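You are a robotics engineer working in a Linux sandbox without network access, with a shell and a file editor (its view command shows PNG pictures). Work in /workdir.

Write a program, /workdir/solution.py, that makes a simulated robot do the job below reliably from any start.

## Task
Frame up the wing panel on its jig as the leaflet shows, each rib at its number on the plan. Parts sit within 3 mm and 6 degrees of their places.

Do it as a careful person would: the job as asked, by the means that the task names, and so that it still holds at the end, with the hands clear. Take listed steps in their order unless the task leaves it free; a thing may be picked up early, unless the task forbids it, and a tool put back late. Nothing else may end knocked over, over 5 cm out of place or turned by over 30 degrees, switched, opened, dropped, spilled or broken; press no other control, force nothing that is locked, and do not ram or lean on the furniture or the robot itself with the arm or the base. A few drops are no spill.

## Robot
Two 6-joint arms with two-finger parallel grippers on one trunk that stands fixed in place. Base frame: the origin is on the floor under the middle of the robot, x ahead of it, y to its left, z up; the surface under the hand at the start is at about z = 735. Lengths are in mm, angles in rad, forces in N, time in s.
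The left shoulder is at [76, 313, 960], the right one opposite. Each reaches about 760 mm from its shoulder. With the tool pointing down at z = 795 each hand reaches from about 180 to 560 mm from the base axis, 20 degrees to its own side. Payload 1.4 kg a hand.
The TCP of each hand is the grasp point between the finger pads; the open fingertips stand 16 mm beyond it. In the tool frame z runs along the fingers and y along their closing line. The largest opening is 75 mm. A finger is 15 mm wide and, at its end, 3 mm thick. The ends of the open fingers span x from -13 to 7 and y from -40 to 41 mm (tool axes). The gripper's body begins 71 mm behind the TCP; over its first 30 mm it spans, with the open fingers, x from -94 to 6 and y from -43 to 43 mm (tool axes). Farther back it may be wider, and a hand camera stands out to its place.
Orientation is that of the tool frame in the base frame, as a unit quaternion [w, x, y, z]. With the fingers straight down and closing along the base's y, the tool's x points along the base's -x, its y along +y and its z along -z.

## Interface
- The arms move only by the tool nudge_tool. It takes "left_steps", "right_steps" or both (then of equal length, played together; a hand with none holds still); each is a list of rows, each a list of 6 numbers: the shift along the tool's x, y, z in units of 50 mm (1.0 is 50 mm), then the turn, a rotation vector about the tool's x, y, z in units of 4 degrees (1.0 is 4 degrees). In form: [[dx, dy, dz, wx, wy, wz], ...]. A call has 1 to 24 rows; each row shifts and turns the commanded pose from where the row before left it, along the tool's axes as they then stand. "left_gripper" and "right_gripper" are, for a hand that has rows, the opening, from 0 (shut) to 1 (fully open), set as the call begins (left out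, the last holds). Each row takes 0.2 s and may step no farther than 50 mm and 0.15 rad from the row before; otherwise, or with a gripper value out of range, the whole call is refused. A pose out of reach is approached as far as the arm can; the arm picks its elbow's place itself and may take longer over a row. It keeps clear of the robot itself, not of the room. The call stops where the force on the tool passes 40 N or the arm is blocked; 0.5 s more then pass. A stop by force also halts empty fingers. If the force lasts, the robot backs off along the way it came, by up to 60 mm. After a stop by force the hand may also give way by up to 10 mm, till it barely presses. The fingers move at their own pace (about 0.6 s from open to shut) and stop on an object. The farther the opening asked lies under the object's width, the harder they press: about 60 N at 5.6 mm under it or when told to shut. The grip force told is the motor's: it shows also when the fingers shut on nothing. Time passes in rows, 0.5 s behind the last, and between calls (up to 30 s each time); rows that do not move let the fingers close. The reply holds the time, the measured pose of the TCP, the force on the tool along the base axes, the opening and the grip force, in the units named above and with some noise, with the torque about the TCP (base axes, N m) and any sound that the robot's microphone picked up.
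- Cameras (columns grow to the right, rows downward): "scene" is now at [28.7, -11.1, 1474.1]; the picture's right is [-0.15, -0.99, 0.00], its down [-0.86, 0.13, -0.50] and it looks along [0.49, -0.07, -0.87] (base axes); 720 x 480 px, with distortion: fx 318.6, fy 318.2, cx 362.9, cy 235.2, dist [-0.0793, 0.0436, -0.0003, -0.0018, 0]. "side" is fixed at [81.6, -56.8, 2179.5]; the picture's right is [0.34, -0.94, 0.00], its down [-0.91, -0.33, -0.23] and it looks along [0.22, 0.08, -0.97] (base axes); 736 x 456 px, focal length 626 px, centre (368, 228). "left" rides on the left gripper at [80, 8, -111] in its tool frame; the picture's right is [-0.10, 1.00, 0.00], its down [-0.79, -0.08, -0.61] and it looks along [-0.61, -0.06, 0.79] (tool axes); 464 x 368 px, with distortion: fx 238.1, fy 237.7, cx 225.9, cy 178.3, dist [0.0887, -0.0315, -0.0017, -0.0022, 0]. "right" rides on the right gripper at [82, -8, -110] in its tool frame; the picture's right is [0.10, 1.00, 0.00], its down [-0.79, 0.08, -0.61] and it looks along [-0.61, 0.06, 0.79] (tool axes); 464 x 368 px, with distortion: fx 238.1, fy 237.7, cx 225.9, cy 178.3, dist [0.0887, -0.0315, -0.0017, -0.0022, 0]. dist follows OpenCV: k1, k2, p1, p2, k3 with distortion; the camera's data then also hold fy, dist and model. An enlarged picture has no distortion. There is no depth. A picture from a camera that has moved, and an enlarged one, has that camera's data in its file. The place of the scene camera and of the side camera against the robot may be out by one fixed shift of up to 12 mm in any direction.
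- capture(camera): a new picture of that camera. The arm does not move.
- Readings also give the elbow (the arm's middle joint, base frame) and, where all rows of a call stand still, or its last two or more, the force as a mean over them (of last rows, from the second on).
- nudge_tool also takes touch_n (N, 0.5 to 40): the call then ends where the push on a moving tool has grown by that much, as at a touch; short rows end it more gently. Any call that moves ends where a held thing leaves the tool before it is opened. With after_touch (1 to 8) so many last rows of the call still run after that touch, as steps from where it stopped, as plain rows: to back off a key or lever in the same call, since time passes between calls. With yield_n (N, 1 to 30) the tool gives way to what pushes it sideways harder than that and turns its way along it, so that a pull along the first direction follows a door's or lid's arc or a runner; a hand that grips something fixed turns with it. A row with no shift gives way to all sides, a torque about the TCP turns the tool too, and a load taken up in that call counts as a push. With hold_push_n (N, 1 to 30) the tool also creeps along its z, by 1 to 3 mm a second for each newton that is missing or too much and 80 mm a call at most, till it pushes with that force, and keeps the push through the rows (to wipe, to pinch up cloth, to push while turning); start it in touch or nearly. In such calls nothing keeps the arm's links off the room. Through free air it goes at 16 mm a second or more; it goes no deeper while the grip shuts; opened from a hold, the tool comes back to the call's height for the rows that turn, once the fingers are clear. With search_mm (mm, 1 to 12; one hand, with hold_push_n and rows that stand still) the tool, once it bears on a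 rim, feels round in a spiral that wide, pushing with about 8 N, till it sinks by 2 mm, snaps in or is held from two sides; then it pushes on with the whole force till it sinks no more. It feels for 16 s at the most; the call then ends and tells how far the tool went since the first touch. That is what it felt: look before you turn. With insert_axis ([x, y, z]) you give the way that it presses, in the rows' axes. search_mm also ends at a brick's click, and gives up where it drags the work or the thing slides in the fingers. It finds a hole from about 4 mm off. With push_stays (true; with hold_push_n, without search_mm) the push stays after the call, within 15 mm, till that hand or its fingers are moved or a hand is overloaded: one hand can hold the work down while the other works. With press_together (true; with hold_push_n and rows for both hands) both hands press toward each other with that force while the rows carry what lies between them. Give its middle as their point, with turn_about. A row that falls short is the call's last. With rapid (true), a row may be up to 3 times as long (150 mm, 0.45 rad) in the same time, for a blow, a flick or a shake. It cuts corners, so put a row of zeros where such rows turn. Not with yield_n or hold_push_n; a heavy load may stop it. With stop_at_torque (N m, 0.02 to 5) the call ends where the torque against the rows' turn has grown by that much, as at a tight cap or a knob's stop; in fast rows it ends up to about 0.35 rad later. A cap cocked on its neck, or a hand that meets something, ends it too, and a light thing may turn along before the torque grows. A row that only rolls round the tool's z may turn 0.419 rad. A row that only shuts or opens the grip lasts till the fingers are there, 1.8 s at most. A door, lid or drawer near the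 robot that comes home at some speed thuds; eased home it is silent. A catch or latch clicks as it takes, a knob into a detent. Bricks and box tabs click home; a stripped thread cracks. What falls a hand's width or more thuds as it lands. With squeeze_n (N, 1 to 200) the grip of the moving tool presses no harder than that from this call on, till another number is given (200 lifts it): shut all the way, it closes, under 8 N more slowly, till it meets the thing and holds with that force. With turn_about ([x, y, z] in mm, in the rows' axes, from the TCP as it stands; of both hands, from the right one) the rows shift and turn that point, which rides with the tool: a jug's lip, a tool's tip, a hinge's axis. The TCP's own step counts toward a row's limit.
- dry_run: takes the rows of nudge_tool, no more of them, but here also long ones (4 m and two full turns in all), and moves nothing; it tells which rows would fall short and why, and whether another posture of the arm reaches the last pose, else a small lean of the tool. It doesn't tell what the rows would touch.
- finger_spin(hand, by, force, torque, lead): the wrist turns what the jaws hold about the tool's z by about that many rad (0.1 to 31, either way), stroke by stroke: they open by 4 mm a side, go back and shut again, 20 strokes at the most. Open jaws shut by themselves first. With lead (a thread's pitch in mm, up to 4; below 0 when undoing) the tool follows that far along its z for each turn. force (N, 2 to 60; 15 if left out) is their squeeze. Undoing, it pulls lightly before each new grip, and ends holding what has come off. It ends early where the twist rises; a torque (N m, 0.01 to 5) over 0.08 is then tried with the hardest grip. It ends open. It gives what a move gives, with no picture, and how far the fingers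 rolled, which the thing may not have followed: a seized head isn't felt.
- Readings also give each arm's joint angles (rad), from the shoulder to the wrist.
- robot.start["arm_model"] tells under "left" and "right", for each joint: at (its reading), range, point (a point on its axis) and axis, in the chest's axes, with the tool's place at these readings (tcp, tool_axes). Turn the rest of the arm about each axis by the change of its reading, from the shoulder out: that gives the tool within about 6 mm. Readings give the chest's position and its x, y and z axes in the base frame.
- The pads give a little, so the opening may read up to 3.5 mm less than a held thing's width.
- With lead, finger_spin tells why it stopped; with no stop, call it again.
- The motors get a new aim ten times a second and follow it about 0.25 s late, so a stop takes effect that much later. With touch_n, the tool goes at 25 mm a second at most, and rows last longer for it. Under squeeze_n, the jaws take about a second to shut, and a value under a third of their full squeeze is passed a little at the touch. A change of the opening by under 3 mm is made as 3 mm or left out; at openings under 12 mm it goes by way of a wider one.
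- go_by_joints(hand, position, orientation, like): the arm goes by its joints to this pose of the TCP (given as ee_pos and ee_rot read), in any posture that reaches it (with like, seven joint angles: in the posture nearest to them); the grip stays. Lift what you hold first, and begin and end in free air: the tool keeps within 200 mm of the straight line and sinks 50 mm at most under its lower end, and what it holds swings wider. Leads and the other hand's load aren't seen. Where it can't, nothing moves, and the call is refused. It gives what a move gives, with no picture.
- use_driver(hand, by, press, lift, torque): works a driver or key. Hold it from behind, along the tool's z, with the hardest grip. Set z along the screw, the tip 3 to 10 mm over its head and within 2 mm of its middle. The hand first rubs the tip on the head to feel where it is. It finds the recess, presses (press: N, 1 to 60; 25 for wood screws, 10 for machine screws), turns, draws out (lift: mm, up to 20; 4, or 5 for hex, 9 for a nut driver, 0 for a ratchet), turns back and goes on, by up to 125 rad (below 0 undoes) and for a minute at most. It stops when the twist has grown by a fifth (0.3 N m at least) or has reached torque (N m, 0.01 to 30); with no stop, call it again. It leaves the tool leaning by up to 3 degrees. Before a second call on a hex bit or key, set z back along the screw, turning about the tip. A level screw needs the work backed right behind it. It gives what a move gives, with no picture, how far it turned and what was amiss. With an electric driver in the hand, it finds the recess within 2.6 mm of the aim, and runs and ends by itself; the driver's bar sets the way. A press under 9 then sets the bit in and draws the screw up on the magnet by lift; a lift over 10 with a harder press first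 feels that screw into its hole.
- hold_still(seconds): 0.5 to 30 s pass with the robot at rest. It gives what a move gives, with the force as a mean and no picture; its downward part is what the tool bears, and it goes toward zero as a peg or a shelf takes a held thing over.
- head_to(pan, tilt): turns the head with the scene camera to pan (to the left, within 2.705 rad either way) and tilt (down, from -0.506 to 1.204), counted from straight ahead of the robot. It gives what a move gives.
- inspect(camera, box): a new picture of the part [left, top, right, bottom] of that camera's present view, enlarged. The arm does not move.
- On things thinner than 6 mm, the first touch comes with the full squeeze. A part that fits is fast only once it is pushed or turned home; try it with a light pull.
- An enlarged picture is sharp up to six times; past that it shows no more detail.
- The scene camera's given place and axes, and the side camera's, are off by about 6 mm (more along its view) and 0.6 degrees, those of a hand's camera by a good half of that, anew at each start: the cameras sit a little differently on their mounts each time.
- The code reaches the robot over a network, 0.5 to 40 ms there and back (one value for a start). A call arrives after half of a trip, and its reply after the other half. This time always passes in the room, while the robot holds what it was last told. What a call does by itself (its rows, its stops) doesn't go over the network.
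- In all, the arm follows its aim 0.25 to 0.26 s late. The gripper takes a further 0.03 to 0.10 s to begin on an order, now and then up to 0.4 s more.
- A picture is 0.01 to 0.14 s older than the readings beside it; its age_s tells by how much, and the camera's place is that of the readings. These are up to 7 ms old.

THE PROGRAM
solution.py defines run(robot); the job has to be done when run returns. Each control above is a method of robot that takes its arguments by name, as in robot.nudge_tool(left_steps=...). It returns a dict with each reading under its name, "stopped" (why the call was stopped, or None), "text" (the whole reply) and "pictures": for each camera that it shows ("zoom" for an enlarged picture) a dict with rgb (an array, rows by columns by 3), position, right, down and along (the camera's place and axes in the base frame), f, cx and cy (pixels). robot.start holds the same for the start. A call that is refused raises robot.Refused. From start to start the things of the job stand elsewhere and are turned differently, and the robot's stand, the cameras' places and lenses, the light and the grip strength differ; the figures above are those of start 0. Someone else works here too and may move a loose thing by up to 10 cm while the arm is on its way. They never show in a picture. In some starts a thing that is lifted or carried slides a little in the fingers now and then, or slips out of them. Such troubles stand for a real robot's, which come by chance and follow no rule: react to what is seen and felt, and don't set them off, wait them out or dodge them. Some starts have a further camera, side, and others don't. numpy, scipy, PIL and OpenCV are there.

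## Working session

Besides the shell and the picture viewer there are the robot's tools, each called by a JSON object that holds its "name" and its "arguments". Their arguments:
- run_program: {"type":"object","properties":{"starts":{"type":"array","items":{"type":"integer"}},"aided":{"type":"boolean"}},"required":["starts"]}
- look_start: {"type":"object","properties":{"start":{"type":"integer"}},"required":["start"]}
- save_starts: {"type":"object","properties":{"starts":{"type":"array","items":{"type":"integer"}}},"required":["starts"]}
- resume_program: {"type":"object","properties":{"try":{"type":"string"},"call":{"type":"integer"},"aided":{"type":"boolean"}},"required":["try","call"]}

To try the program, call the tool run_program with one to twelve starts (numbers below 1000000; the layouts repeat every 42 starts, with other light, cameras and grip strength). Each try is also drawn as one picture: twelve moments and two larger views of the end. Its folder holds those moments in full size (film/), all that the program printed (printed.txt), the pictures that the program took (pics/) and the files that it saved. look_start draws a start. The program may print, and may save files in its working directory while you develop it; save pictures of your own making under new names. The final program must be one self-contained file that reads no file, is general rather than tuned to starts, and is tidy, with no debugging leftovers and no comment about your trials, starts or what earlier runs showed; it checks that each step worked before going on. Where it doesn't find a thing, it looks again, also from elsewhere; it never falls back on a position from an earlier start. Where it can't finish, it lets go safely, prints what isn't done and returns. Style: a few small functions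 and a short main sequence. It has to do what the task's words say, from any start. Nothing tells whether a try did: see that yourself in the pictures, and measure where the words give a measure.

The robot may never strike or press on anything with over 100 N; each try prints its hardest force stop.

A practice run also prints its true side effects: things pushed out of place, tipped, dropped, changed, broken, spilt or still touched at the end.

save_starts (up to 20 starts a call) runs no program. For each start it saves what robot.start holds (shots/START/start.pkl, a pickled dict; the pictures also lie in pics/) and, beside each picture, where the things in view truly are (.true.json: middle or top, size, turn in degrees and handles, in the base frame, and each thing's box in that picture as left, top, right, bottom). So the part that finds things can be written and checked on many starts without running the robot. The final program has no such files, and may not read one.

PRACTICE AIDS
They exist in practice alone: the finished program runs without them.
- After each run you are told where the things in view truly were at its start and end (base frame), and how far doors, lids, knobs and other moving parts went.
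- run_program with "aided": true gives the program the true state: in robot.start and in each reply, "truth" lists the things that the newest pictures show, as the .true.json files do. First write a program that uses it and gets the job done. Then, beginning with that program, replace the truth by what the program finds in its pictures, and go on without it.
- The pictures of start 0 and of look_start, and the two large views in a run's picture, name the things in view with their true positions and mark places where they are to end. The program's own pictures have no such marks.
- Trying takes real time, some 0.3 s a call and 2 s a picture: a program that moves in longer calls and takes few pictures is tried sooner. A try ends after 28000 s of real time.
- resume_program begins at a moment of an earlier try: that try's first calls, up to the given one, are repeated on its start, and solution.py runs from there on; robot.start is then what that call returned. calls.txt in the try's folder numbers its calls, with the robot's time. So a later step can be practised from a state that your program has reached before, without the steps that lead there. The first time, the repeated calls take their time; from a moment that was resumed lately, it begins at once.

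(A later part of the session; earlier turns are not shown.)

{"name": "run_program", "arguments": {"starts": [1,2,5,8,11,14], "aided": true}}

```text
start 1: the program ran to its end; ended at 1233 s after 569 calls; force stops 0; side effects: none; picture: runs/028_start1/film.png
truly, at the start (base frame, mm): wing jig middle [443.0, 30.0, 761.0], turned -90.0 degrees; leading edge strip middle [630.0, 36.0, 767.0], turned -93.0 degrees; trailing edge strip middle [584.0, 36.0, 762.0], turned -84.0 degrees; slotted spar web middle [309.0, 40.0, 756.0], turned -90.0 degrees; numbered rib middle [411.0, -315.0, 759.0], turned -180.0 degrees; numbered rib middle [411.0, 382.0, 759.0], turned 180.0 degrees; numbered rib middle [523.0, -312.0, 758.0], turned 180.0 degrees; numbered rib middle [523.0, 384.0, 758.0], turned 180.0 degrees; numbered rib middle [355.0, -310.0, 758.0], turned -180.0 degrees; numbered rib middle [355.0, 387.0, 757.0], turned -180.0 degrees; numbered rib middle [467.0, -307.0, 757.0], turned 180.0 degrees; numbered rib middle [467.0, 389.0, 756.0], turned 180.0 degrees; numbered rib middle [579.0, 390.0, 756.0], turned 180.0 degrees; top spar middle [277.0, 30.0, 762.0], turned -90.0 degrees; wing tip block middle [586.0, -284.0, 753.0], turned -4.0 degrees; green project board middle [455.0, 30.0, 747.0], turned -90.0 degrees
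truly, at the end (base frame, mm): wing jig middle [443.0, 30.0, 761.0], turned -90.0 degrees; leading edge strip middle [363.0, 35.0, 771.0], turned -90.0 degrees; trailing edge strip middle [504.0, 36.0, 766.0], turned -90.0 degrees; slotted spar web middle [408.0, 40.0, 772.0], turned -90.0 degrees; numbered rib middle [435.0, 220.0, 775.0], turned -90.0 degrees; numbered rib middle [434.0, 175.0, 775.0], turned -90.0 degrees; numbered rib middle [433.0, 130.0, 774.0], turned -90.0 degrees; numbered rib middle [432.0, 85.0, 774.0], turned -90.0 degrees; numbered rib middle [430.0, 40.0, 774.0], turned -90.0 degrees; numbered rib middle [429.0, -5.0, 773.0], turned -90.0 degrees; numbered rib middle [428.0, -50.0, 773.0], turned -90.0 degrees; numbered rib middle [427.0, -95.0, 772.0], turned -91.0 degrees; numbered rib middle [425.0, -140.0, 772.0], turned -90.0 degrees; top spar middle [409.0, 41.0, 781.0], turned -90.0 degrees; wing tip block middle [424.0, -166.0, 769.0], turned -91.0 degrees; drone prop middle [596.0, 759.0, 953.0], turned -7.0 degrees
7] [f204]
      settle 4 0.65 [ 0.67 -0.17  0.39  0.11 -0.19  0.03] 
  closed 50.20 55.10 [ 0.09  1.14 -0.28  0.32 -0.24 -0.02] 
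      settle 2 1.46 [-0.23 -1.28  0.66 -0.15 -0.   -0.2 ] 
      lower [ 0.13 -0.84  6.54 -0.46 -0.04 -0.18] [-2.3 -1.2 12.9] 
plan tip block 0.00 right [  0.1  -23.5   23.57   0.    -5.     0.  ] [ -17.93 -173.05    0.      0.      0.      0.  ] 
      settle 1 0.75 [ 0.34 -0.72  0.46 -0.14 -0.21  0.19] 
   register 0.53 191 [ 0.37  2.08 -1.84 -0.58  0.54  1.  ] [f205]
  locate 0.35 122 [ 1.63  0.64 -0.    0.22  0.01  5.55] doubt [0.18 0.11 0.26 0.19 0.1  0.5 ] [f206]
tip block: the tip block is not where it was
jig [0.28 0.83] [ 0.36 -0.29  0.    0.   -0.   -0.  ] [f207]
parts
 [[0.89]] 
tip block 0.89 [-159.94 -284.66  -16.03   -0.08   -0.03  107.15] 
plan tip block 0.00 right [  0.1  -23.5   23.57   0.    -5.     0.  ] [ -17.93 -173.05    0.      0.      0.      0.  ] 
      settle 1 1.88 [ 0.13 -2.6   0.11 -0.29  0.28  0.18] 
   register 0.85 447 [ 0.39 -0.13  3.5  -0.11 -0.52 -0.35] [f208]
  locate 0.88 248 [-0.04 -0.02  0.07  0.01 -0.    0.  ] doubt [0.11 0.06 0.18 0.19 0.09 0.15] [f209]
      settle 1 0.87 [-0.27 -0.98 -0.49  0.03  0.14 -0.25] 
  closed 45.60 55.10 [ 0.83 -1.19  0.58 -0.24 -0.09  0.26] 
      settle 2 0.79 [ 0.75 -0.28  0.35  0.07  0.03 -0.01] 
   register 0.74 321 [ 0.56  1.33 -0.86  0.24 -0.61 -0.37] [f210]
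   register 0.70 531 [-0.81 -0.51 -1.69  0.39  0.04  0.07] [f211]
  sight tip block 0.81 302 moved [ 0.47 -0.11 -0.3   0.67  0.39  0.08] doubt [0.03 0.04 0.06 0.18 0.05 0.09] [f212]
  at [ 1.17 -1.51 31.22  0.02  0.59 -0.07] true [ -17. -198.   36.  -90.    1.]
      settle 1 0.44 [ 0.15 -0.3   0.81 -0.01  0.2   0.02] 
      lower [ 0.45  0.26  0.76 -0.04 -0.19  0.02] [ 0.6 -0.5  3.4] 
   register 0.73 227 [ 0.06 -0.28  0.01 -0.24 -0.04 -0.02] [f213]
   register 0.66 471 [-0.24 -0.47  0.24 -0.06 -0.03  0.09] [f214]
  sight tip block 0.83 282 moved [ 0.01  0.01 -0.19 -0.52  0.28  0.1 ] doubt [0.04 0.04 0.04 0.12 0.05 0.1 ] [f215]
  at [ 0.81  0.16 10.08 -0.59 -0.16  0.1 ] true [ -17. -197.   16.  -90.    0.]
  down off 0.89 0.60 rest 10.55 
   register 0.71 221 [ 1.01  0.02  1.02  0.55 -0.1  -0.21] [f216]
   register 0.64 456 [-0.88 -0.24  0.62  0.02  0.07 -0.01] [f217]
  sight tip block 0.88 316 moved [ -1.34   0.41 -10.29   0.34   0.13  -0.72] doubt [0.04 0.03 0.03 0.12 0.06 0.08] [f218]
  at [-0.22  0.46 -0.09 -0.25 -0.03 -0.62] true [ -19. -196.    6.  -91.    0.]
PLACED tip block True 0.96 0.12

start 2: the program ran to its end; ended at 1340 s after 607 calls; force stops 0; side effects: none; picture: runs/028_start2/film.png
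truly, at the start (base frame, mm): wing jig middle [443.0, -120.0, 761.0], turned -90.0 degrees; leading edge strip middle [630.0, -114.0, 767.0], turned -93.0 degrees; trailing edge strip middle [584.0, -114.0, 762.0], turned -84.0 degrees; slotted spar web middle [309.0, -110.0, 756.0], turned -90.0 degrees; numbered rib middle [411.0, -465.0, 759.0], turned -180.0 degrees; numbered rib middle [411.0, 232.0, 759.0], turned 180.0 degrees; numbered rib middle [523.0, -462.0, 758.0], turned 180.0 degrees; numbered rib middle [523.0, 234.0, 758.0], turned 180.0 degrees; numbered rib middle [355.0, -460.0, 758.0], turned -180.0 degrees; numbered rib middle [355.0, 237.0, 757.0], turned -180.0 degrees; numbered rib middle [467.0, -457.0, 757.0], turned 180.0 degrees; numbered rib middle [467.0, 239.0, 756.0], turned 180.0 degrees; numbered rib middle [579.0, 240.0, 756.0], turned 180.0 degrees; top spar middle [277.0, -120.0, 762.0], turned -90.0 degrees; wing tip block middle [586.0, -434.0, 753.0], turned -4.0 degrees; green project board middle [455.0, -120.0, 747.0], turned -90.0 degrees
truly, at the end (base frame, mm): wing jig middle [451.0, -123.0, 761.0], turned -92.0 degrees; leading edge strip middle [371.0, -115.0, 771.0], turned -92.0 degrees; trailing edge strip middle [512.0, -119.0, 766.0], turned -92.0 degrees; slotted spar web middle [416.0, -112.0, 772.0], turned -92.0 degrees; numbered rib middle [448.0, 67.0, 775.0], turned -92.0 degrees; numbered rib middle [446.0, 22.0, 775.0], turned -92.0 degrees; numbered rib middle [443.0, -23.0, 774.0], turned -92.0 degrees; numbered rib middle [441.0, -68.0, 774.0], turned -92.0 degrees; numbered rib middle [438.0, -113.0, 774.0], turned -92.0 degrees; numbered rib middle [435.0, -158.0, 773.0], turned -92.0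 degrees; numbered rib middle [433.0, -203.0, 773.0], turned -92.0 degrees; numbered rib middle [430.0, -248.0, 772.0], turned -92.0 degrees; numbered rib middle [427.0, -293.0, 772.0], turned -92.0 degrees; top spar middle [416.0, -111.0, 781.0], turned -92.0 degrees; wing tip block middle [293.0, 138.0, 753.0], turned -26.0 degrees; carbon arm middle [199.0, 584.0, 952.0], turned 3.0 degrees
3. -1.  0.  0.  0.]
        TRUTH rib6 [ 431. -156.  773.  -91.    0.] change [ 3. -1.  0. -1.  0.]
        TRUTH rib7 [ 429. -201.  773.  -91.    0.] change [ 2. -1.  0.  0.  0.]
        TRUTH top spar [ 411. -109.  781.  -91.    1.] change [ 3. -1.  0. -1.  0.]
plan tip block 0.00 right [  0.1  -23.5   23.57   0.    -5.     0.  ] [ -17.93 -173.05    0.      0.      0.      0.  ] 
      settle 1 1.69 [ 0.47 -1.29 -1.4   0.16 -0.03 -0.02] 
   register 0.46 207 [ 5.15 -0.82  1.98  1.48  0.26 -0.02] [f191]
  locate 0.07 23 [-0.17  1.74 -0.01 -0.02  0.01 -0.08] doubt [0.39 0.18 0.29 0.2  0.1  0.54] [f192]
tip block: the tip block is not where it was
jig [0.31 0.83] [ 2.65 -1.36  0.    0.    0.   -0.01] [f193]
parts
 [[0.88]] 
tip block 0.88 [-156.48  255.63  -15.65   -0.03   -0.1    63.64] 
plan tip block 5.00 right [ -2.69 -23.5   23.34   0.   -15.     0.  ] [ -17.93 -173.05    0.      0.      0.      0.  ] 
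      settle 1 6.28 [-0.49 -2.44  6.03  0.08 -0.26 -0.2 ] 
   register 0.80 520 [ 1.54 -4.05  2.2   0.75 -0.81 -0.67] [f194]
  locate 0.88 248 [-0.09  0.03 -0.03 -0.02  0.04 -0.15] doubt [0.15 0.06 0.18 0.18 0.09 0.15] [f195]
      settle 16 9.19 [ 2.33  2.35  8.79  0.79 -0.55  0.32] 
  closed 0.00 46.20 [-5.05 22.27 -2.2   3.51  1.33  1.22] 
tip block: the tip block is not between the fingers
        TRUTH wing jig [ 451. -123.  761.  -92.    0.] change [ 5. -2.  0. -1.  0.]
        TRUTH leading edge strip [ 371. -115.  771.  -92.    0.] change [ 6. -1.  0. -1.  0.]
        TRUTH trailing edge strip [ 512. -119.  766.  -92.    0.] change [ 6. -4.  0. -1.  0.]
        TRUTH slotted spar web [ 416. -112.  772.  -92.    0.] change [ 5. -1.  0. -1.  0.]
        TRUTH rib1 [448.  67. 775. -92.   0.] change [ 9. -2.  0. -1.  0.]
        TRUTH rib2 [446.  22. 775. -92.   0.] change [ 9. -2.  0. -2.  0.]
        TRUTH rib3 [443. -23. 774. -92.   0.] change [ 7. -2.  0. -1.  0.]
        TRUTH rib4 [441. -68. 774. -92.   0.] change [ 7. -2.  0. -2.  0.]
        TRUTH rib5 [ 438. -113.  774.  -92.    0.] change [ 5. -2.  0. -1.  0.]
        TRUTH rib6 [ 435. -158.  773.  -92.    0.] change [ 4. -2.  0. -1.  0.]
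        TRUTH rib7 [ 433. -203.  773.  -92.    0.] change [ 4. -2.  0. -1.  0.]
        TRUTH rib8 [ 430. -248.  772.  -92.    0.] change [ 3. -2.  0. -1.  0.]
        TRUTH rib9 [ 427. -293.  772.  -92.    0.] change [ 1. -2.  0. -1.  0.]
        TRUTH top spar [ 416. -111.  781.  -92.    1.] change [ 5. -2.  0. -1.  0.]
the tip block is not in its place

start 5: the program ran to its end; ended at 2491 s after 1131 calls; force stops 0; side effects: none; picture: runs/028_start5/film.png
truly, at the start (base frame, mm): wing jig middle [393.0, 80.0, 761.0], turned -90.0 degrees; leading edge strip middle [580.0, 86.0, 767.0], turned -93.0 degrees; trailing edge strip middle [534.0, 86.0, 762.0], turned -84.0 degrees; slotted spar web middle [259.0, 90.0, 756.0], turned -90.0 degrees; numbered rib middle [361.0, -265.0, 759.0], turned -180.0 degrees; numbered rib middle [361.0, 432.0, 759.0], turned 180.0 degrees; numbered rib middle [473.0, -262.0, 758.0], turned 180.0 degrees; numbered rib middle [473.0, 434.0, 758.0], turned 180.0 degrees; numbered rib middle [305.0, -260.0, 758.0], turned -180.0 degrees; numbered rib middle [305.0, 437.0, 757.0], turned -180.0 degrees; numbered rib middle [417.0, -257.0, 757.0], turned 180.0 degrees; numbered rib middle [417.0, 439.0, 756.0], turned 180.0 degrees; numbered rib middle [529.0, 440.0, 756.0], turned 180.0 degrees; top spar middle [227.0, 80.0, 762.0], turned -90.0 degrees; wing tip block middle [536.0, -234.0, 753.0], turned -4.0 degrees; green project board middle [405.0, 80.0, 747.0], turned -90.0 degrees
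truly, at the end (base frame, mm): wing jig middle [393.0, 79.0, 761.0], turned -90.0 degrees; leading edge strip middle [312.0, 85.0, 771.0], turned -90.0 degrees; trailing edge strip middle [511.0, 69.0, 765.0], turned -90.0 degrees; slotted spar web middle [358.0, 89.0, 772.0], turned -90.0 degrees; numbered rib middle [385.0, 269.0, 775.0], turned -90.0 degrees; numbered rib middle [384.0, 224.0, 775.0], turned -90.0 degrees; numbered rib middle [383.0, 179.0, 774.0], turned -90.0 degrees; numbered rib middle [382.0, 135.0, 774.0], turned -90.0 degrees; numbered rib middle [305.0, -259.0, 758.0], turned 180.0 degrees; numbered rib middle [379.0, 44.0, 773.0], turned -90.0 degrees; numbered rib middle [416.0, -254.0, 757.0], turned -180.0 degrees; numbered rib middle [376.0, -46.0, 772.0], turned -90.0 degrees; numbered rib middle [375.0, -91.0, 772.0], turned -90.0 degrees; top spar middle [359.0, 90.0, 781.0], turned -90.0 degrees; wing tip block middle [536.0, -234.0, 753.0], turned -4.0 degrees; carbon arm middle [149.0, 784.0, 952.0], turned 3.0 degrees
[0.   0.7  0.85]
 [0.89 0.   0.  ]] 
rib W5 0.87 [ -86.87 -316.8   -15.87    0.13   -0.16  -89.96] 
rib W7 0.85 [  24.1  -314.03  -15.74    0.09   -0.19  -89.93] 
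tip block 0.89 [ 120.   -311.66  -15.9    -0.16   -0.11   86.09] 
plan tip block 0.00 right [  0.1  -23.5   23.57   0.    -5.     0.  ] [ -17.93 -173.05    0.      0.      0.      0.  ] 
      settle 1 7.68 [ 8.56 -1.38  4.73  0.38  0.03  0.71] 
   register 0.86 503 [-0.72  5.24  0.22 -0.15 -0.09 -0.06] [f224]
  locate 0.88 251 [-0.06  0.02  0.13  0.05  0.03 -0.01] doubt [0.1  0.06 0.18 0.19 0.09 0.14] [f225]
      settle 16 11.27 [10.21  2.01  8.41  0.09 -1.13  0.12] 
  closed 0.00 41.80 [-2.36  9.39 -5.36  1.   -0.   -0.01] 
tip block: the tip block is not between the fingers
jig [0.22 0.84] [-0.    0.    0.01  0.    0.   -0.  ] [f226]
parts
 [[0.   0.   0.  ]
 [0.   0.87 0.  ]
 [0.   0.71 0.85]
 [0.89 0.   0.  ]] 
rib W5 0.87 [ -86.84 -316.8   -15.92    0.15   -0.14  -89.93] 
rib W7 0.85 [  24.18 -314.09  -15.85    0.11   -0.15  -89.9 ] 
tip block 0.89 [ 120.07 -311.69  -15.94   -0.16   -0.12   86.07] 
plan tip block 0.00 right [  0.1  -23.5   23.57   0.    -5.     0.  ] [ -17.93 -173.05    0.      0.      0.      0.  ] 
      settle 1 6.01 [ 6.83 -0.47  3.66  0.31  0.15  0.88] 
   register 0.85 515 [-1.08  5.02  0.37 -0.25 -0.17 -0.07] [f227]
  locate 0.88 250 [-0.05  0.02  0.1   0.05  0.01  0.03] doubt [0.1  0.06 0.18 0.19 0.09 0.14] [f228]
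      settle 16 13.78 [10.53  2.84 11.27  0.38 -1.43  0.02] 
  closed 0.00 37.70 [ -3.37  11.14 -10.26   1.44   0.3    0.03] 
tip block: the tip block is not between the fingers
jig [0.22 0.84] [ 0.   -0.    0.01  0.    0.    0.  ] [f229]
parts
 [[0.   0.   0.  ]
 [0.   0.87 0.  ]
 [0.   0.68 0.85]
 [0.9  0.   0.  ]] 
rib W5 0.87 [ -86.86 -316.78  -15.88    0.13   -0.16  -89.94] 
rib W7 0.85 [  24.14 -314.07  -15.78    0.09   -0.17  -89.92] 
tip block 0.90 [ 120.09 -311.7   -15.95   -0.18   -0.11   86.06] 
plan tip block 0.00 right [  0.1  -23.5   23.57   0.    -5.     0.  ] [ -17.93 -173.05    0.      0.      0.      0.  ] 
      settle 1 9.80 [10.03 -0.28  6.79  0.48 -0.24  0.89] 
   register 0.85 506 [-1.19  5.63 -0.12 -0.14 -0.1  -0.07] [f230]
  locate 0.88 253 [-0.03  0.03  0.14  0.01  0.03  0.12] doubt [0.1  0.06 0.18 0.19 0.09 0.14] [f231]
      settle 16 15.84 [11.11  2.01 13.56  0.31 -1.39  0.2 ] 
  closed 0.00 36.60 [ -2.25  11.5  -11.18   1.47   0.17   0.2 ] 
tip block: the tip block is not between the fingers
the tip block is not in its place

start 8: the program ran to its end; ended at 1517 s after 712 calls; force stops 0; side effects: none; picture: runs/028_start8/film.png
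truly, at the start (base frame, mm): wing jig middle [493.0, -70.0, 761.0], turned -90.0 degrees; leading edge strip middle [680.0, -64.0, 767.0], turned -93.0 degrees; trailing edge strip middle [634.0, -64.0, 762.0], turned -84.0 degrees; slotted spar web middle [359.0, -60.0, 756.0], turned -90.0 degrees; numbered rib middle [461.0, -415.0, 759.0], turned -180.0 degrees; numbered rib middle [461.0, 282.0, 759.0], turned 180.0 degrees; numbered rib middle [573.0, -412.0, 758.0], turned 180.0 degrees; numbered rib middle [573.0, 284.0, 758.0], turned 180.0 degrees; numbered rib middle [405.0, -410.0, 758.0], turned -180.0 degrees; numbered rib middle [405.0, 287.0, 757.0], turned -180.0 degrees; numbered rib middle [517.0, -407.0, 757.0], turned 180.0 degrees; numbered rib middle [517.0, 289.0, 756.0], turned 180.0 degrees; numbered rib middle [629.0, 290.0, 756.0], turned 180.0 degrees; top spar middle [327.0, -70.0, 762.0], turned -90.0 degrees; wing tip block middle [636.0, -384.0, 753.0], turned -4.0 degrees; racing drone middle [458.0, 731.0, 963.0], turned -2.0 degrees
truly, at the end (base frame, mm): wing jig middle [495.0, -70.0, 761.0], turned -90.0 degrees; leading edge strip middle [414.0, -63.0, 771.0], turned -90.0 degrees; trailing edge strip middle [555.0, -64.0, 766.0], turned -90.0 degrees; slotted spar web middle [460.0, -60.0, 772.0], turned -90.0 degrees; numbered rib middle [488.0, 120.0, 775.0], turned -90.0 degrees; numbered rib middle [487.0, 75.0, 775.0], turned -90.0 degrees; numbered rib middle [485.0, 30.0, 774.0], turned -91.0 degrees; numbered rib middle [484.0, -15.0, 774.0], turned -90.0 degrees; numbered rib middle [482.0, -60.0, 774.0], turned -91.0 degrees; numbered rib middle [481.0, -105.0, 773.0], turned -90.0 degrees; numbered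 rib middle [479.0, -150.0, 773.0], turned -90.0 degrees; numbered rib middle [478.0, -195.0, 772.0], turned -90.0 degrees; numbered rib middle [476.0, -240.0, 772.0], turned -90.0 degrees; top spar middle [461.0, -58.0, 781.0], turned -90.0 degrees; wing tip block middle [360.0, 170.0, 753.0], turned -27.0 degrees; racing drone middle [458.0, 731.0, 963.0], turned -2.0 degrees
 [f227]
top spar: the top spar is not where it should be
jig [0.3  0.76] [ 0.27  0.19  0.01 -0.   -0.   -0.  ] [f228]
parts
 [[0. ]
 [0.9]] 
tip block 0.90 [ 119.37 -312.52  -16.09    0.     -0.05   86.11] 
top spar: the top spar is not found
jig [0.3  0.77] [ 0.03  0.    0.   -0.   -0.    0.  ] [f229]
parts
 [[0. ]
 [0.9]] 
tip block 0.90 [ 119.35 -312.58  -16.25    0.01   -0.05   86.09] 
top spar: the top spar is not found
jig [0.3  0.77] [-0.12 -0.05  0.   -0.   -0.   -0.  ] [f230]
parts
 [[0. ]
 [0.9]] 
tip block 0.90 [ 119.45 -312.45  -16.21    0.01   -0.06   86.09] 
top spar: the top spar is not found
the top spar is not in its place
== checkpoint tip block calls 665 robot time 1427.9 real 2512 cpu 164
plan tip block 88.50 right [ -8.31 -18.7   20.39 -10.99 -41.02 -28.63] [-166.81  233.4   -16.      0.      0.     90.01] 
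      settle 1 2.66 [-2.72 -2.28 -1.07 -0.11 -0.37 -0.21] 
   register 0.77 585 [ 4.59 -3.06  2.51 -0.48 -0.14  0.56] [f231]
  locate 0.81 236 [ 0.16 -0.29 -0.16 -0.05  0.01 -0.43] doubt [0.27 0.17 0.14 0.15 0.08 0.17] [f232]
      settle 1 0.32 [ 0.13 -0.22  0.19  0.19 -0.26 -0.2 ] 
  closed 44.80 50.80 [-0.12  0.21  2.88  0.15  0.25  0.27] 
      settle 2 1.30 [ 1.12 -0.1   0.06  0.11 -0.33 -0.09] 
      lower [ 2.52  3.73  9.08  1.18 -0.69 -0.43] [-0.5 -4.9  8.1] 
        TRUTH wing jig [495. -70. 761. -90.   0.] change [2. 0. 0. 0. 0.]
        TRUTH rib1 [488. 120. 775. -90.   0.] change [ 2. -1.  0.  0.  0.]
        TRUTH rib2 [487.  75. 775. -90.   0.] change [ 3. -1.  0.  0.  0.]
        TRUTH rib3 [485.  30. 774. -91.   0.] change [ 2. -1.  0. -1.  0.]
        TRUTH rib4 [484. -15. 774. -90.   0.] change [ 2. -1.  0.  0.  0.]
        TRUTH rib6 [ 481. -105.  773.  -90.    0.] change [ 2. -1.  0.  0.  0.]
        TRUTH top spar [461. -58. 781. -90.   1.] change [2. 0. 0. 0. 0.]
SHORT ["right hand out of reach, approached as far as the arm can: row 1 (row 1: the arm can't take that pose from this posture; short by 0.0 mm and 0.052 rad)"] 
tip block: the right arm fell short
      settle 2 1.58 [-1.12 -0.44 -2.92  0.05  0.08  0.11] 
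      lower [-0.66  0.47  6.79  0.33 -0.05  0.09] [ -4.8 -10.5   5.2] 
jig [0.25 0.28] [-32.7   -0.31   0.     0.    -0.    -0.01] [f233]
tip block: the jig is not found
jig [0.25 0.26] [-25.8   -0.32   0.    -0.    -0.    -0.  ] [f234]
tip block: the jig is not found
jig [0.26 0.23] [-36.21  20.47   0.     0.    -0.     3.13] [f235]
tip block: the jig is not found
the tip block is not in its place

start 11: the program ran to its end; ended at 1970 s after 940 calls; force stops 1, the hardest at 40 N; side effects: wp rib7 on the floor; wp tip is still touched; picture: runs/028_start11/film.png
truly, at the start (base frame, mm): wing jig middle [493.0, 30.0, 761.0], turned -90.0 degrees; leading edge strip middle [680.0, 36.0, 767.0], turned -93.0 degrees; trailing edge strip middle [634.0, 36.0, 762.0], turned -84.0 degrees; slotted spar web middle [359.0, 40.0, 756.0], turned -90.0 degrees; numbered rib middle [461.0, -315.0, 759.0], turned -180.0 degrees; numbered rib middle [461.0, 382.0, 759.0], turned 180.0 degrees; numbered rib middle [573.0, -312.0, 758.0], turned 180.0 degrees; numbered rib middle [573.0, 384.0, 758.0], turned 180.0 degrees; numbered rib middle [405.0, -310.0, 758.0], turned -180.0 degrees; numbered rib middle [405.0, 387.0, 757.0], turned -180.0 degrees; numbered rib middle [517.0, -307.0, 757.0], turned 180.0 degrees; numbered rib middle [517.0, 389.0, 756.0], turned 180.0 degrees; numbered rib middle [629.0, 390.0, 756.0], turned 180.0 degrees; top spar middle [327.0, 30.0, 762.0], turned -90.0 degrees; wing tip block middle [636.0, -284.0, 753.0], turned -4.0 degrees; racing drone middle [458.0, 831.0, 963.0], turned -2.0 degrees
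truly, at the end (base frame, mm): wing jig middle [494.0, 29.0, 761.0], turned -90.0 degrees; leading edge strip middle [413.0, 35.0, 771.0], turned -90.0 degrees; trailing edge strip middle [554.0, 35.0, 766.0], turned -90.0 degrees; slotted spar web middle [459.0, 39.0, 772.0], turned -90.0 degrees; numbered rib middle [486.0, 219.0, 775.0], turned -90.0 degrees; numbered rib middle [485.0, 174.0, 775.0], turned -90.0 degrees; numbered rib middle [483.0, 129.0, 774.0], turned -90.0 degrees; numbered rib middle [482.0, 84.0, 774.0], turned -90.0 degrees; numbered rib middle [481.0, 39.0, 774.0], turned -90.0 degrees; numbered rib middle [480.0, -6.0, 773.0], turned -90.0 degrees; numbered rib middle [214.0, -342.0, 2.0], turned -172.0 degrees; numbered rib middle [477.0, -96.0, 772.0], turned -90.0 degrees; numbered rib middle [476.0, -141.0, 772.0], turned -90.0 degrees; top spar middle [459.0, 41.0, 781.0], turned -90.0 degrees; wing tip block middle [252.0, -460.0, 968.0], turned -98.0 degrees; racing drone middle [458.0, 831.0, 963.0], turned -2.0 degrees
.12 0.05 0.23 0.78 0.08 0.03] [f281]
  at [ 1.1  -0.1   6.06  0.33 -0.55  0.42] true [-33.  11.  24. -90.   2.]
  down off 2.52 7.13 rest 0 
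      settle 1 0.75 [ 0.14  0.37  0.24  0.1  -0.06 -0.16] 
   register 0.67 494 [ 1.73  0.24  0.54  0.15 -0.47 -0.25] [f282]
   register 0.75 816 [ 0.14 -0.63  0.2   0.01 -0.01  0.06] [f283]
   register 0.72 1054 [-1.15  3.39  0.91  0.08  0.02 -0.13] [f284]
  sight top spar 0.58 142 moved [ 0.08 -0.11 -0.67 -0.07 -0.4  -0.12] doubt [0.13 0.05 0.21 0.9  0.08 0.02] [f285]
  at [ 0.36  0.02 11.59 -0.08  0.51 -0.4 ] true [-35.  11.  29. -91.   1.]
      settle 2 0.63 [ 0.37  0.39  0.16 -0.04  0.06  0.04] 
      lower [-0.59 -0.42  3.78  0.2  -0.07  0.11] [ 3.1 -1.9  6.1] 
   register 0.61 413 [ 0.56 -2.05 -0.72 -0.77 -0.13 -0.14] [f286]
   register 0.71 889 [ 0.24 -0.45 -0.28  0.05  0.04  0.07] [f287]
   register 0.74 757 [-0.85 -1.51 -0.92  0.08 -0.06  0.09] [f288]
  sight top spar 0.67 146 moved [0.62 0.11 0.22 1.02 0.7  0.1 ] doubt [0.12 0.05 0.26 0.86 0.09 0.02] [f289]
  at [-0.11 -0.55  0.37  0.16 -0.83  0.19] true [-35.  11.  18. -90.   2.]
  down off 0.78 0.91 rest 0 
   register 0.66 435 [-0.24  0.51  2.73  0.46  0.01  0.08] [f290]
   register 0.74 771 [ 0.12 -0.83  0.66 -0.05 -0.    0.03] [f291]
   register 0.70 857 [-1.17  3.53  1.04  0.02  0.05 -0.23] [f292]
  sight top spar 0.58 157 moved [-0.32  0.09  0.3  -0.93  0.17  0.06] doubt [0.11 0.06 0.24 0.85 0.09 0.03] [f293]
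  at [-0.05 -0.22  0.61  0.33  0.1   0.27] true [-35.  12.  18. -90.   1.]
PLACED top spar True 0.92 1.69 
== checkpoint tip block calls 887 robot time 1914.4 real 3165 cpu 214
plan tip block 78.50 right [ -8.31 -18.7   20.39 -10.99 -41.02 -28.63] [-167.16  -28.82  -16.      0.      0.     90.01] 
      settle 1 2.49 [ 2.19  0.17  1.9   0.09 -0.24  0.05] 
   register 0.74 694 [ 2.28  2.92  3.1  -0.17  0.07  0.24] [f294]
  locate 0.80 239 [-0.    0.04 -0.01  0.12  0.04 -0.01] doubt [0.24 0.13 0.14 0.15 0.08 0.15] [f295]
      settle 3 1.45 [ 0.26 -1.2  -1.25  0.36  0.16  0.11] 
  closed 39.60 53.10 [ 1.15  0.76  2.59 -0.17  0.31  0.29] 
tip block: the tip block is not between the fingers
jig [0.28 0.85] [ 0.29 -0.24  0.    0.    0.    0.  ] [f296]
parts
 [] 
tip block: the tip block is not found
jig [0.25 0.84] [ 0.02 -0.    0.    0.   -0.    0.  ] [f297]
parts
 [] 
tip block: the tip block is not found
jig [0.25 0.85] [-0.07 -0.01  0.    0.    0.    0.  ] [f298]
parts
 [] 
tip block: the tip block is not found
the tip block is not in its place

start 14: the program ran to its end; ended at 1123 s after 513 calls; force stops 0; side effects: none; picture: runs/028_start14/film.png
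truly, at the start (base frame, mm): wing jig middle [393.0, -70.0, 761.0], turned -90.0 degrees; leading edge strip middle [580.0, -64.0, 767.0], turned -93.0 degrees; trailing edge strip middle [534.0, -64.0, 762.0], turned -84.0 degrees; slotted spar web middle [259.0, -60.0, 756.0], turned -90.0 degrees; numbered rib middle [361.0, -415.0, 759.0], turned -180.0 degrees; numbered rib middle [361.0, 282.0, 759.0], turned 180.0 degrees; numbered rib middle [473.0, -412.0, 758.0], turned 180.0 degrees; numbered rib middle [473.0, 284.0, 758.0], turned 180.0 degrees; numbered rib middle [305.0, -410.0, 758.0], turned -180.0 degrees; numbered rib middle [305.0, 287.0, 757.0], turned -180.0 degrees; numbered rib middle [417.0, -407.0, 757.0], turned 180.0 degrees; numbered rib middle [417.0, 289.0, 756.0], turned 180.0 degrees; numbered rib middle [529.0, 290.0, 756.0], turned 180.0 degrees; top spar middle [227.0, -70.0, 762.0], turned -90.0 degrees; wing tip block middle [536.0, -384.0, 753.0], turned -4.0 degrees; green project board middle [405.0, -70.0, 747.0], turned -90.0 degrees
truly, at the end (base frame, mm): wing jig middle [393.0, -70.0, 761.0], turned -90.0 degrees; leading edge strip middle [312.0, -64.0, 771.0], turned -90.0 degrees; trailing edge strip middle [454.0, -64.0, 766.0], turned -90.0 degrees; slotted spar web middle [358.0, -60.0, 772.0], turned -90.0 degrees; numbered rib middle [385.0, 120.0, 775.0], turned -90.0 degrees; numbered rib middle [384.0, 75.0, 775.0], turned -90.0 degrees; numbered rib middle [383.0, 30.0, 774.0], turned -90.0 degrees; numbered rib middle [381.0, -15.0, 774.0], turned -90.0 degrees; numbered rib middle [380.0, -60.0, 774.0], turned -90.0 degrees; numbered rib middle [379.0, -105.0, 773.0], turned -90.0 degrees; numbered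 rib middle [378.0, -150.0, 773.0], turned -90.0 degrees; numbered rib middle [376.0, -195.0, 772.0], turned -90.0 degrees; numbered rib middle [375.0, -240.0, 772.0], turned -90.0 degrees; top spar middle [358.0, -59.0, 781.0], turned -90.0 degrees; wing tip block middle [374.0, -266.0, 769.0], turned -90.0 degrees; racing drone middle [358.0, 731.0, 963.0], turned -2.0 degrees
.06 -0.06  0.07  0.24] [f177]
   register 0.68 758 [-1.67  0.44  0.31 -0.16 -0.12 -0.26] [f178]
  sight top spar 0.65 147 moved [ 1.03 -0.05 -0.42  0.26  0.65 -0.14] doubt [0.13 0.06 0.28 0.86 0.1  0.02] [f179]
  at [ 0.64 -1.19  0.26  0.14 -0.71  0.11] true [-34.  11.  18. -90.   1.]
  down off 1.20 0.74 rest 0 
   register 0.69 411 [ 0.21 -0.81  1.31  0.08 -0.26 -0.18] [f180]
   register 0.73 780 [ 0.05 -0.56  0.45 -0.03  0.03  0.01] [f181]
   register 0.68 929 [ 0.3   1.31  0.91 -0.01  0.07  0.17] [f182]
  sight top spar 0.56 155 moved [ 0.08  0.21  0.06 -0.54  0.04 -0.05] doubt [0.14 0.06 0.25 0.8  0.09 0.03] [f183]
  at [ 0.8  -1.26  0.3   0.18 -0.17  0.07] true [-34.  11.  18. -90.   1.]
PLACED top spar True 1.28 0.89 
== checkpoint tip block calls 487 robot time 1061.9 real 1869 cpu 134
plan tip block 0.00 right [  0.1  -23.5   23.57   0.    -5.     0.  ] [ -17.93 -173.05    0.      0.      0.      0.  ] 
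      settle 1 4.28 [ 0.97  0.03  4.23 -0.34 -0.1  -0.19] 
   register 0.85 428 [ 1.66 -0.01  2.7  -0.9   0.06  0.04] [f184]
  locate 0.87 254 [0.01 0.02 0.08 0.02 0.01 0.11] doubt [0.11 0.06 0.18 0.19 0.09 0.14] [f185]
      settle 2 0.44 [-0.55  0.03  0.13  0.17  0.19 -0.01] 
  closed 45.50 58.80 [-0.04 -0.29 -0.25 -0.11  0.01 -0.02] 
      settle 1 1.06 [ 0.24  0.89  2.09 -0.2   0.08  0.03] 
   register 0.73 315 [-1.8   0.4   2.38  0.01 -0.28 -0.27] [f186]
   register 0.73 559 [-0.33 -1.08 -0.64  0.05 -0.   -0.2 ] [f187]
  sight tip block 0.84 339 moved [ 0.49 -0.16 -0.6  -0.03  0.06 -0.1 ] doubt [0.04 0.04 0.04 0.14 0.05 0.1 ] [f188]
  at [ 2.86 -1.83 29.76 -0.62  0.1  -0.07] true [ -16. -198.   36.  -90.    1.]
      settle 3 0.65 [-0.43 -0.13 -0.76  0.06  0.3  -0.05] 
      lower [ 0.54  0.23  0.65 -0.16 -0.16 -0.09] [ 0.3 -1.6  3.2] 
   register 0.71 210 [ 0.55 -0.53  0.1  -0.36 -0.17 -0.14] [f189]
   register 0.69 511 [-0.66 -0.19  0.46  0.25 -0.04 -0.  ] [f190]
  sight tip block 0.83 287 moved [ 0.07 -0.01 -0.16  0.19  0.2   0.23] doubt [0.04 0.04 0.04 0.11 0.05 0.11] [f191]
  at [ 1.08  0.27  8.8  -0.15 -0.35  0.14] true [ -17. -196.   15.  -90.    1.]
  down off 1.20 0.69 rest 9.21 
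   register 0.69 212 [-0.36 -0.49  0.28  0.14  0.15 -0.02] [f192]
   register 0.68 519 [-0.63 -0.19  0.23  0.12  0.04 -0.01] [f193]
  sight tip block 0.89 324 moved [-1.3  -0.24 -9.27  0.27  0.6   0.32] doubt [0.04 0.03 0.03 0.12 0.06 0.08] [f194]
  at [-0.35  0.03 -0.39  0.11  0.25  0.46] true [ -19. -196.    6.  -90.    0.]
PLACED tip block True 0.40 0.62
```

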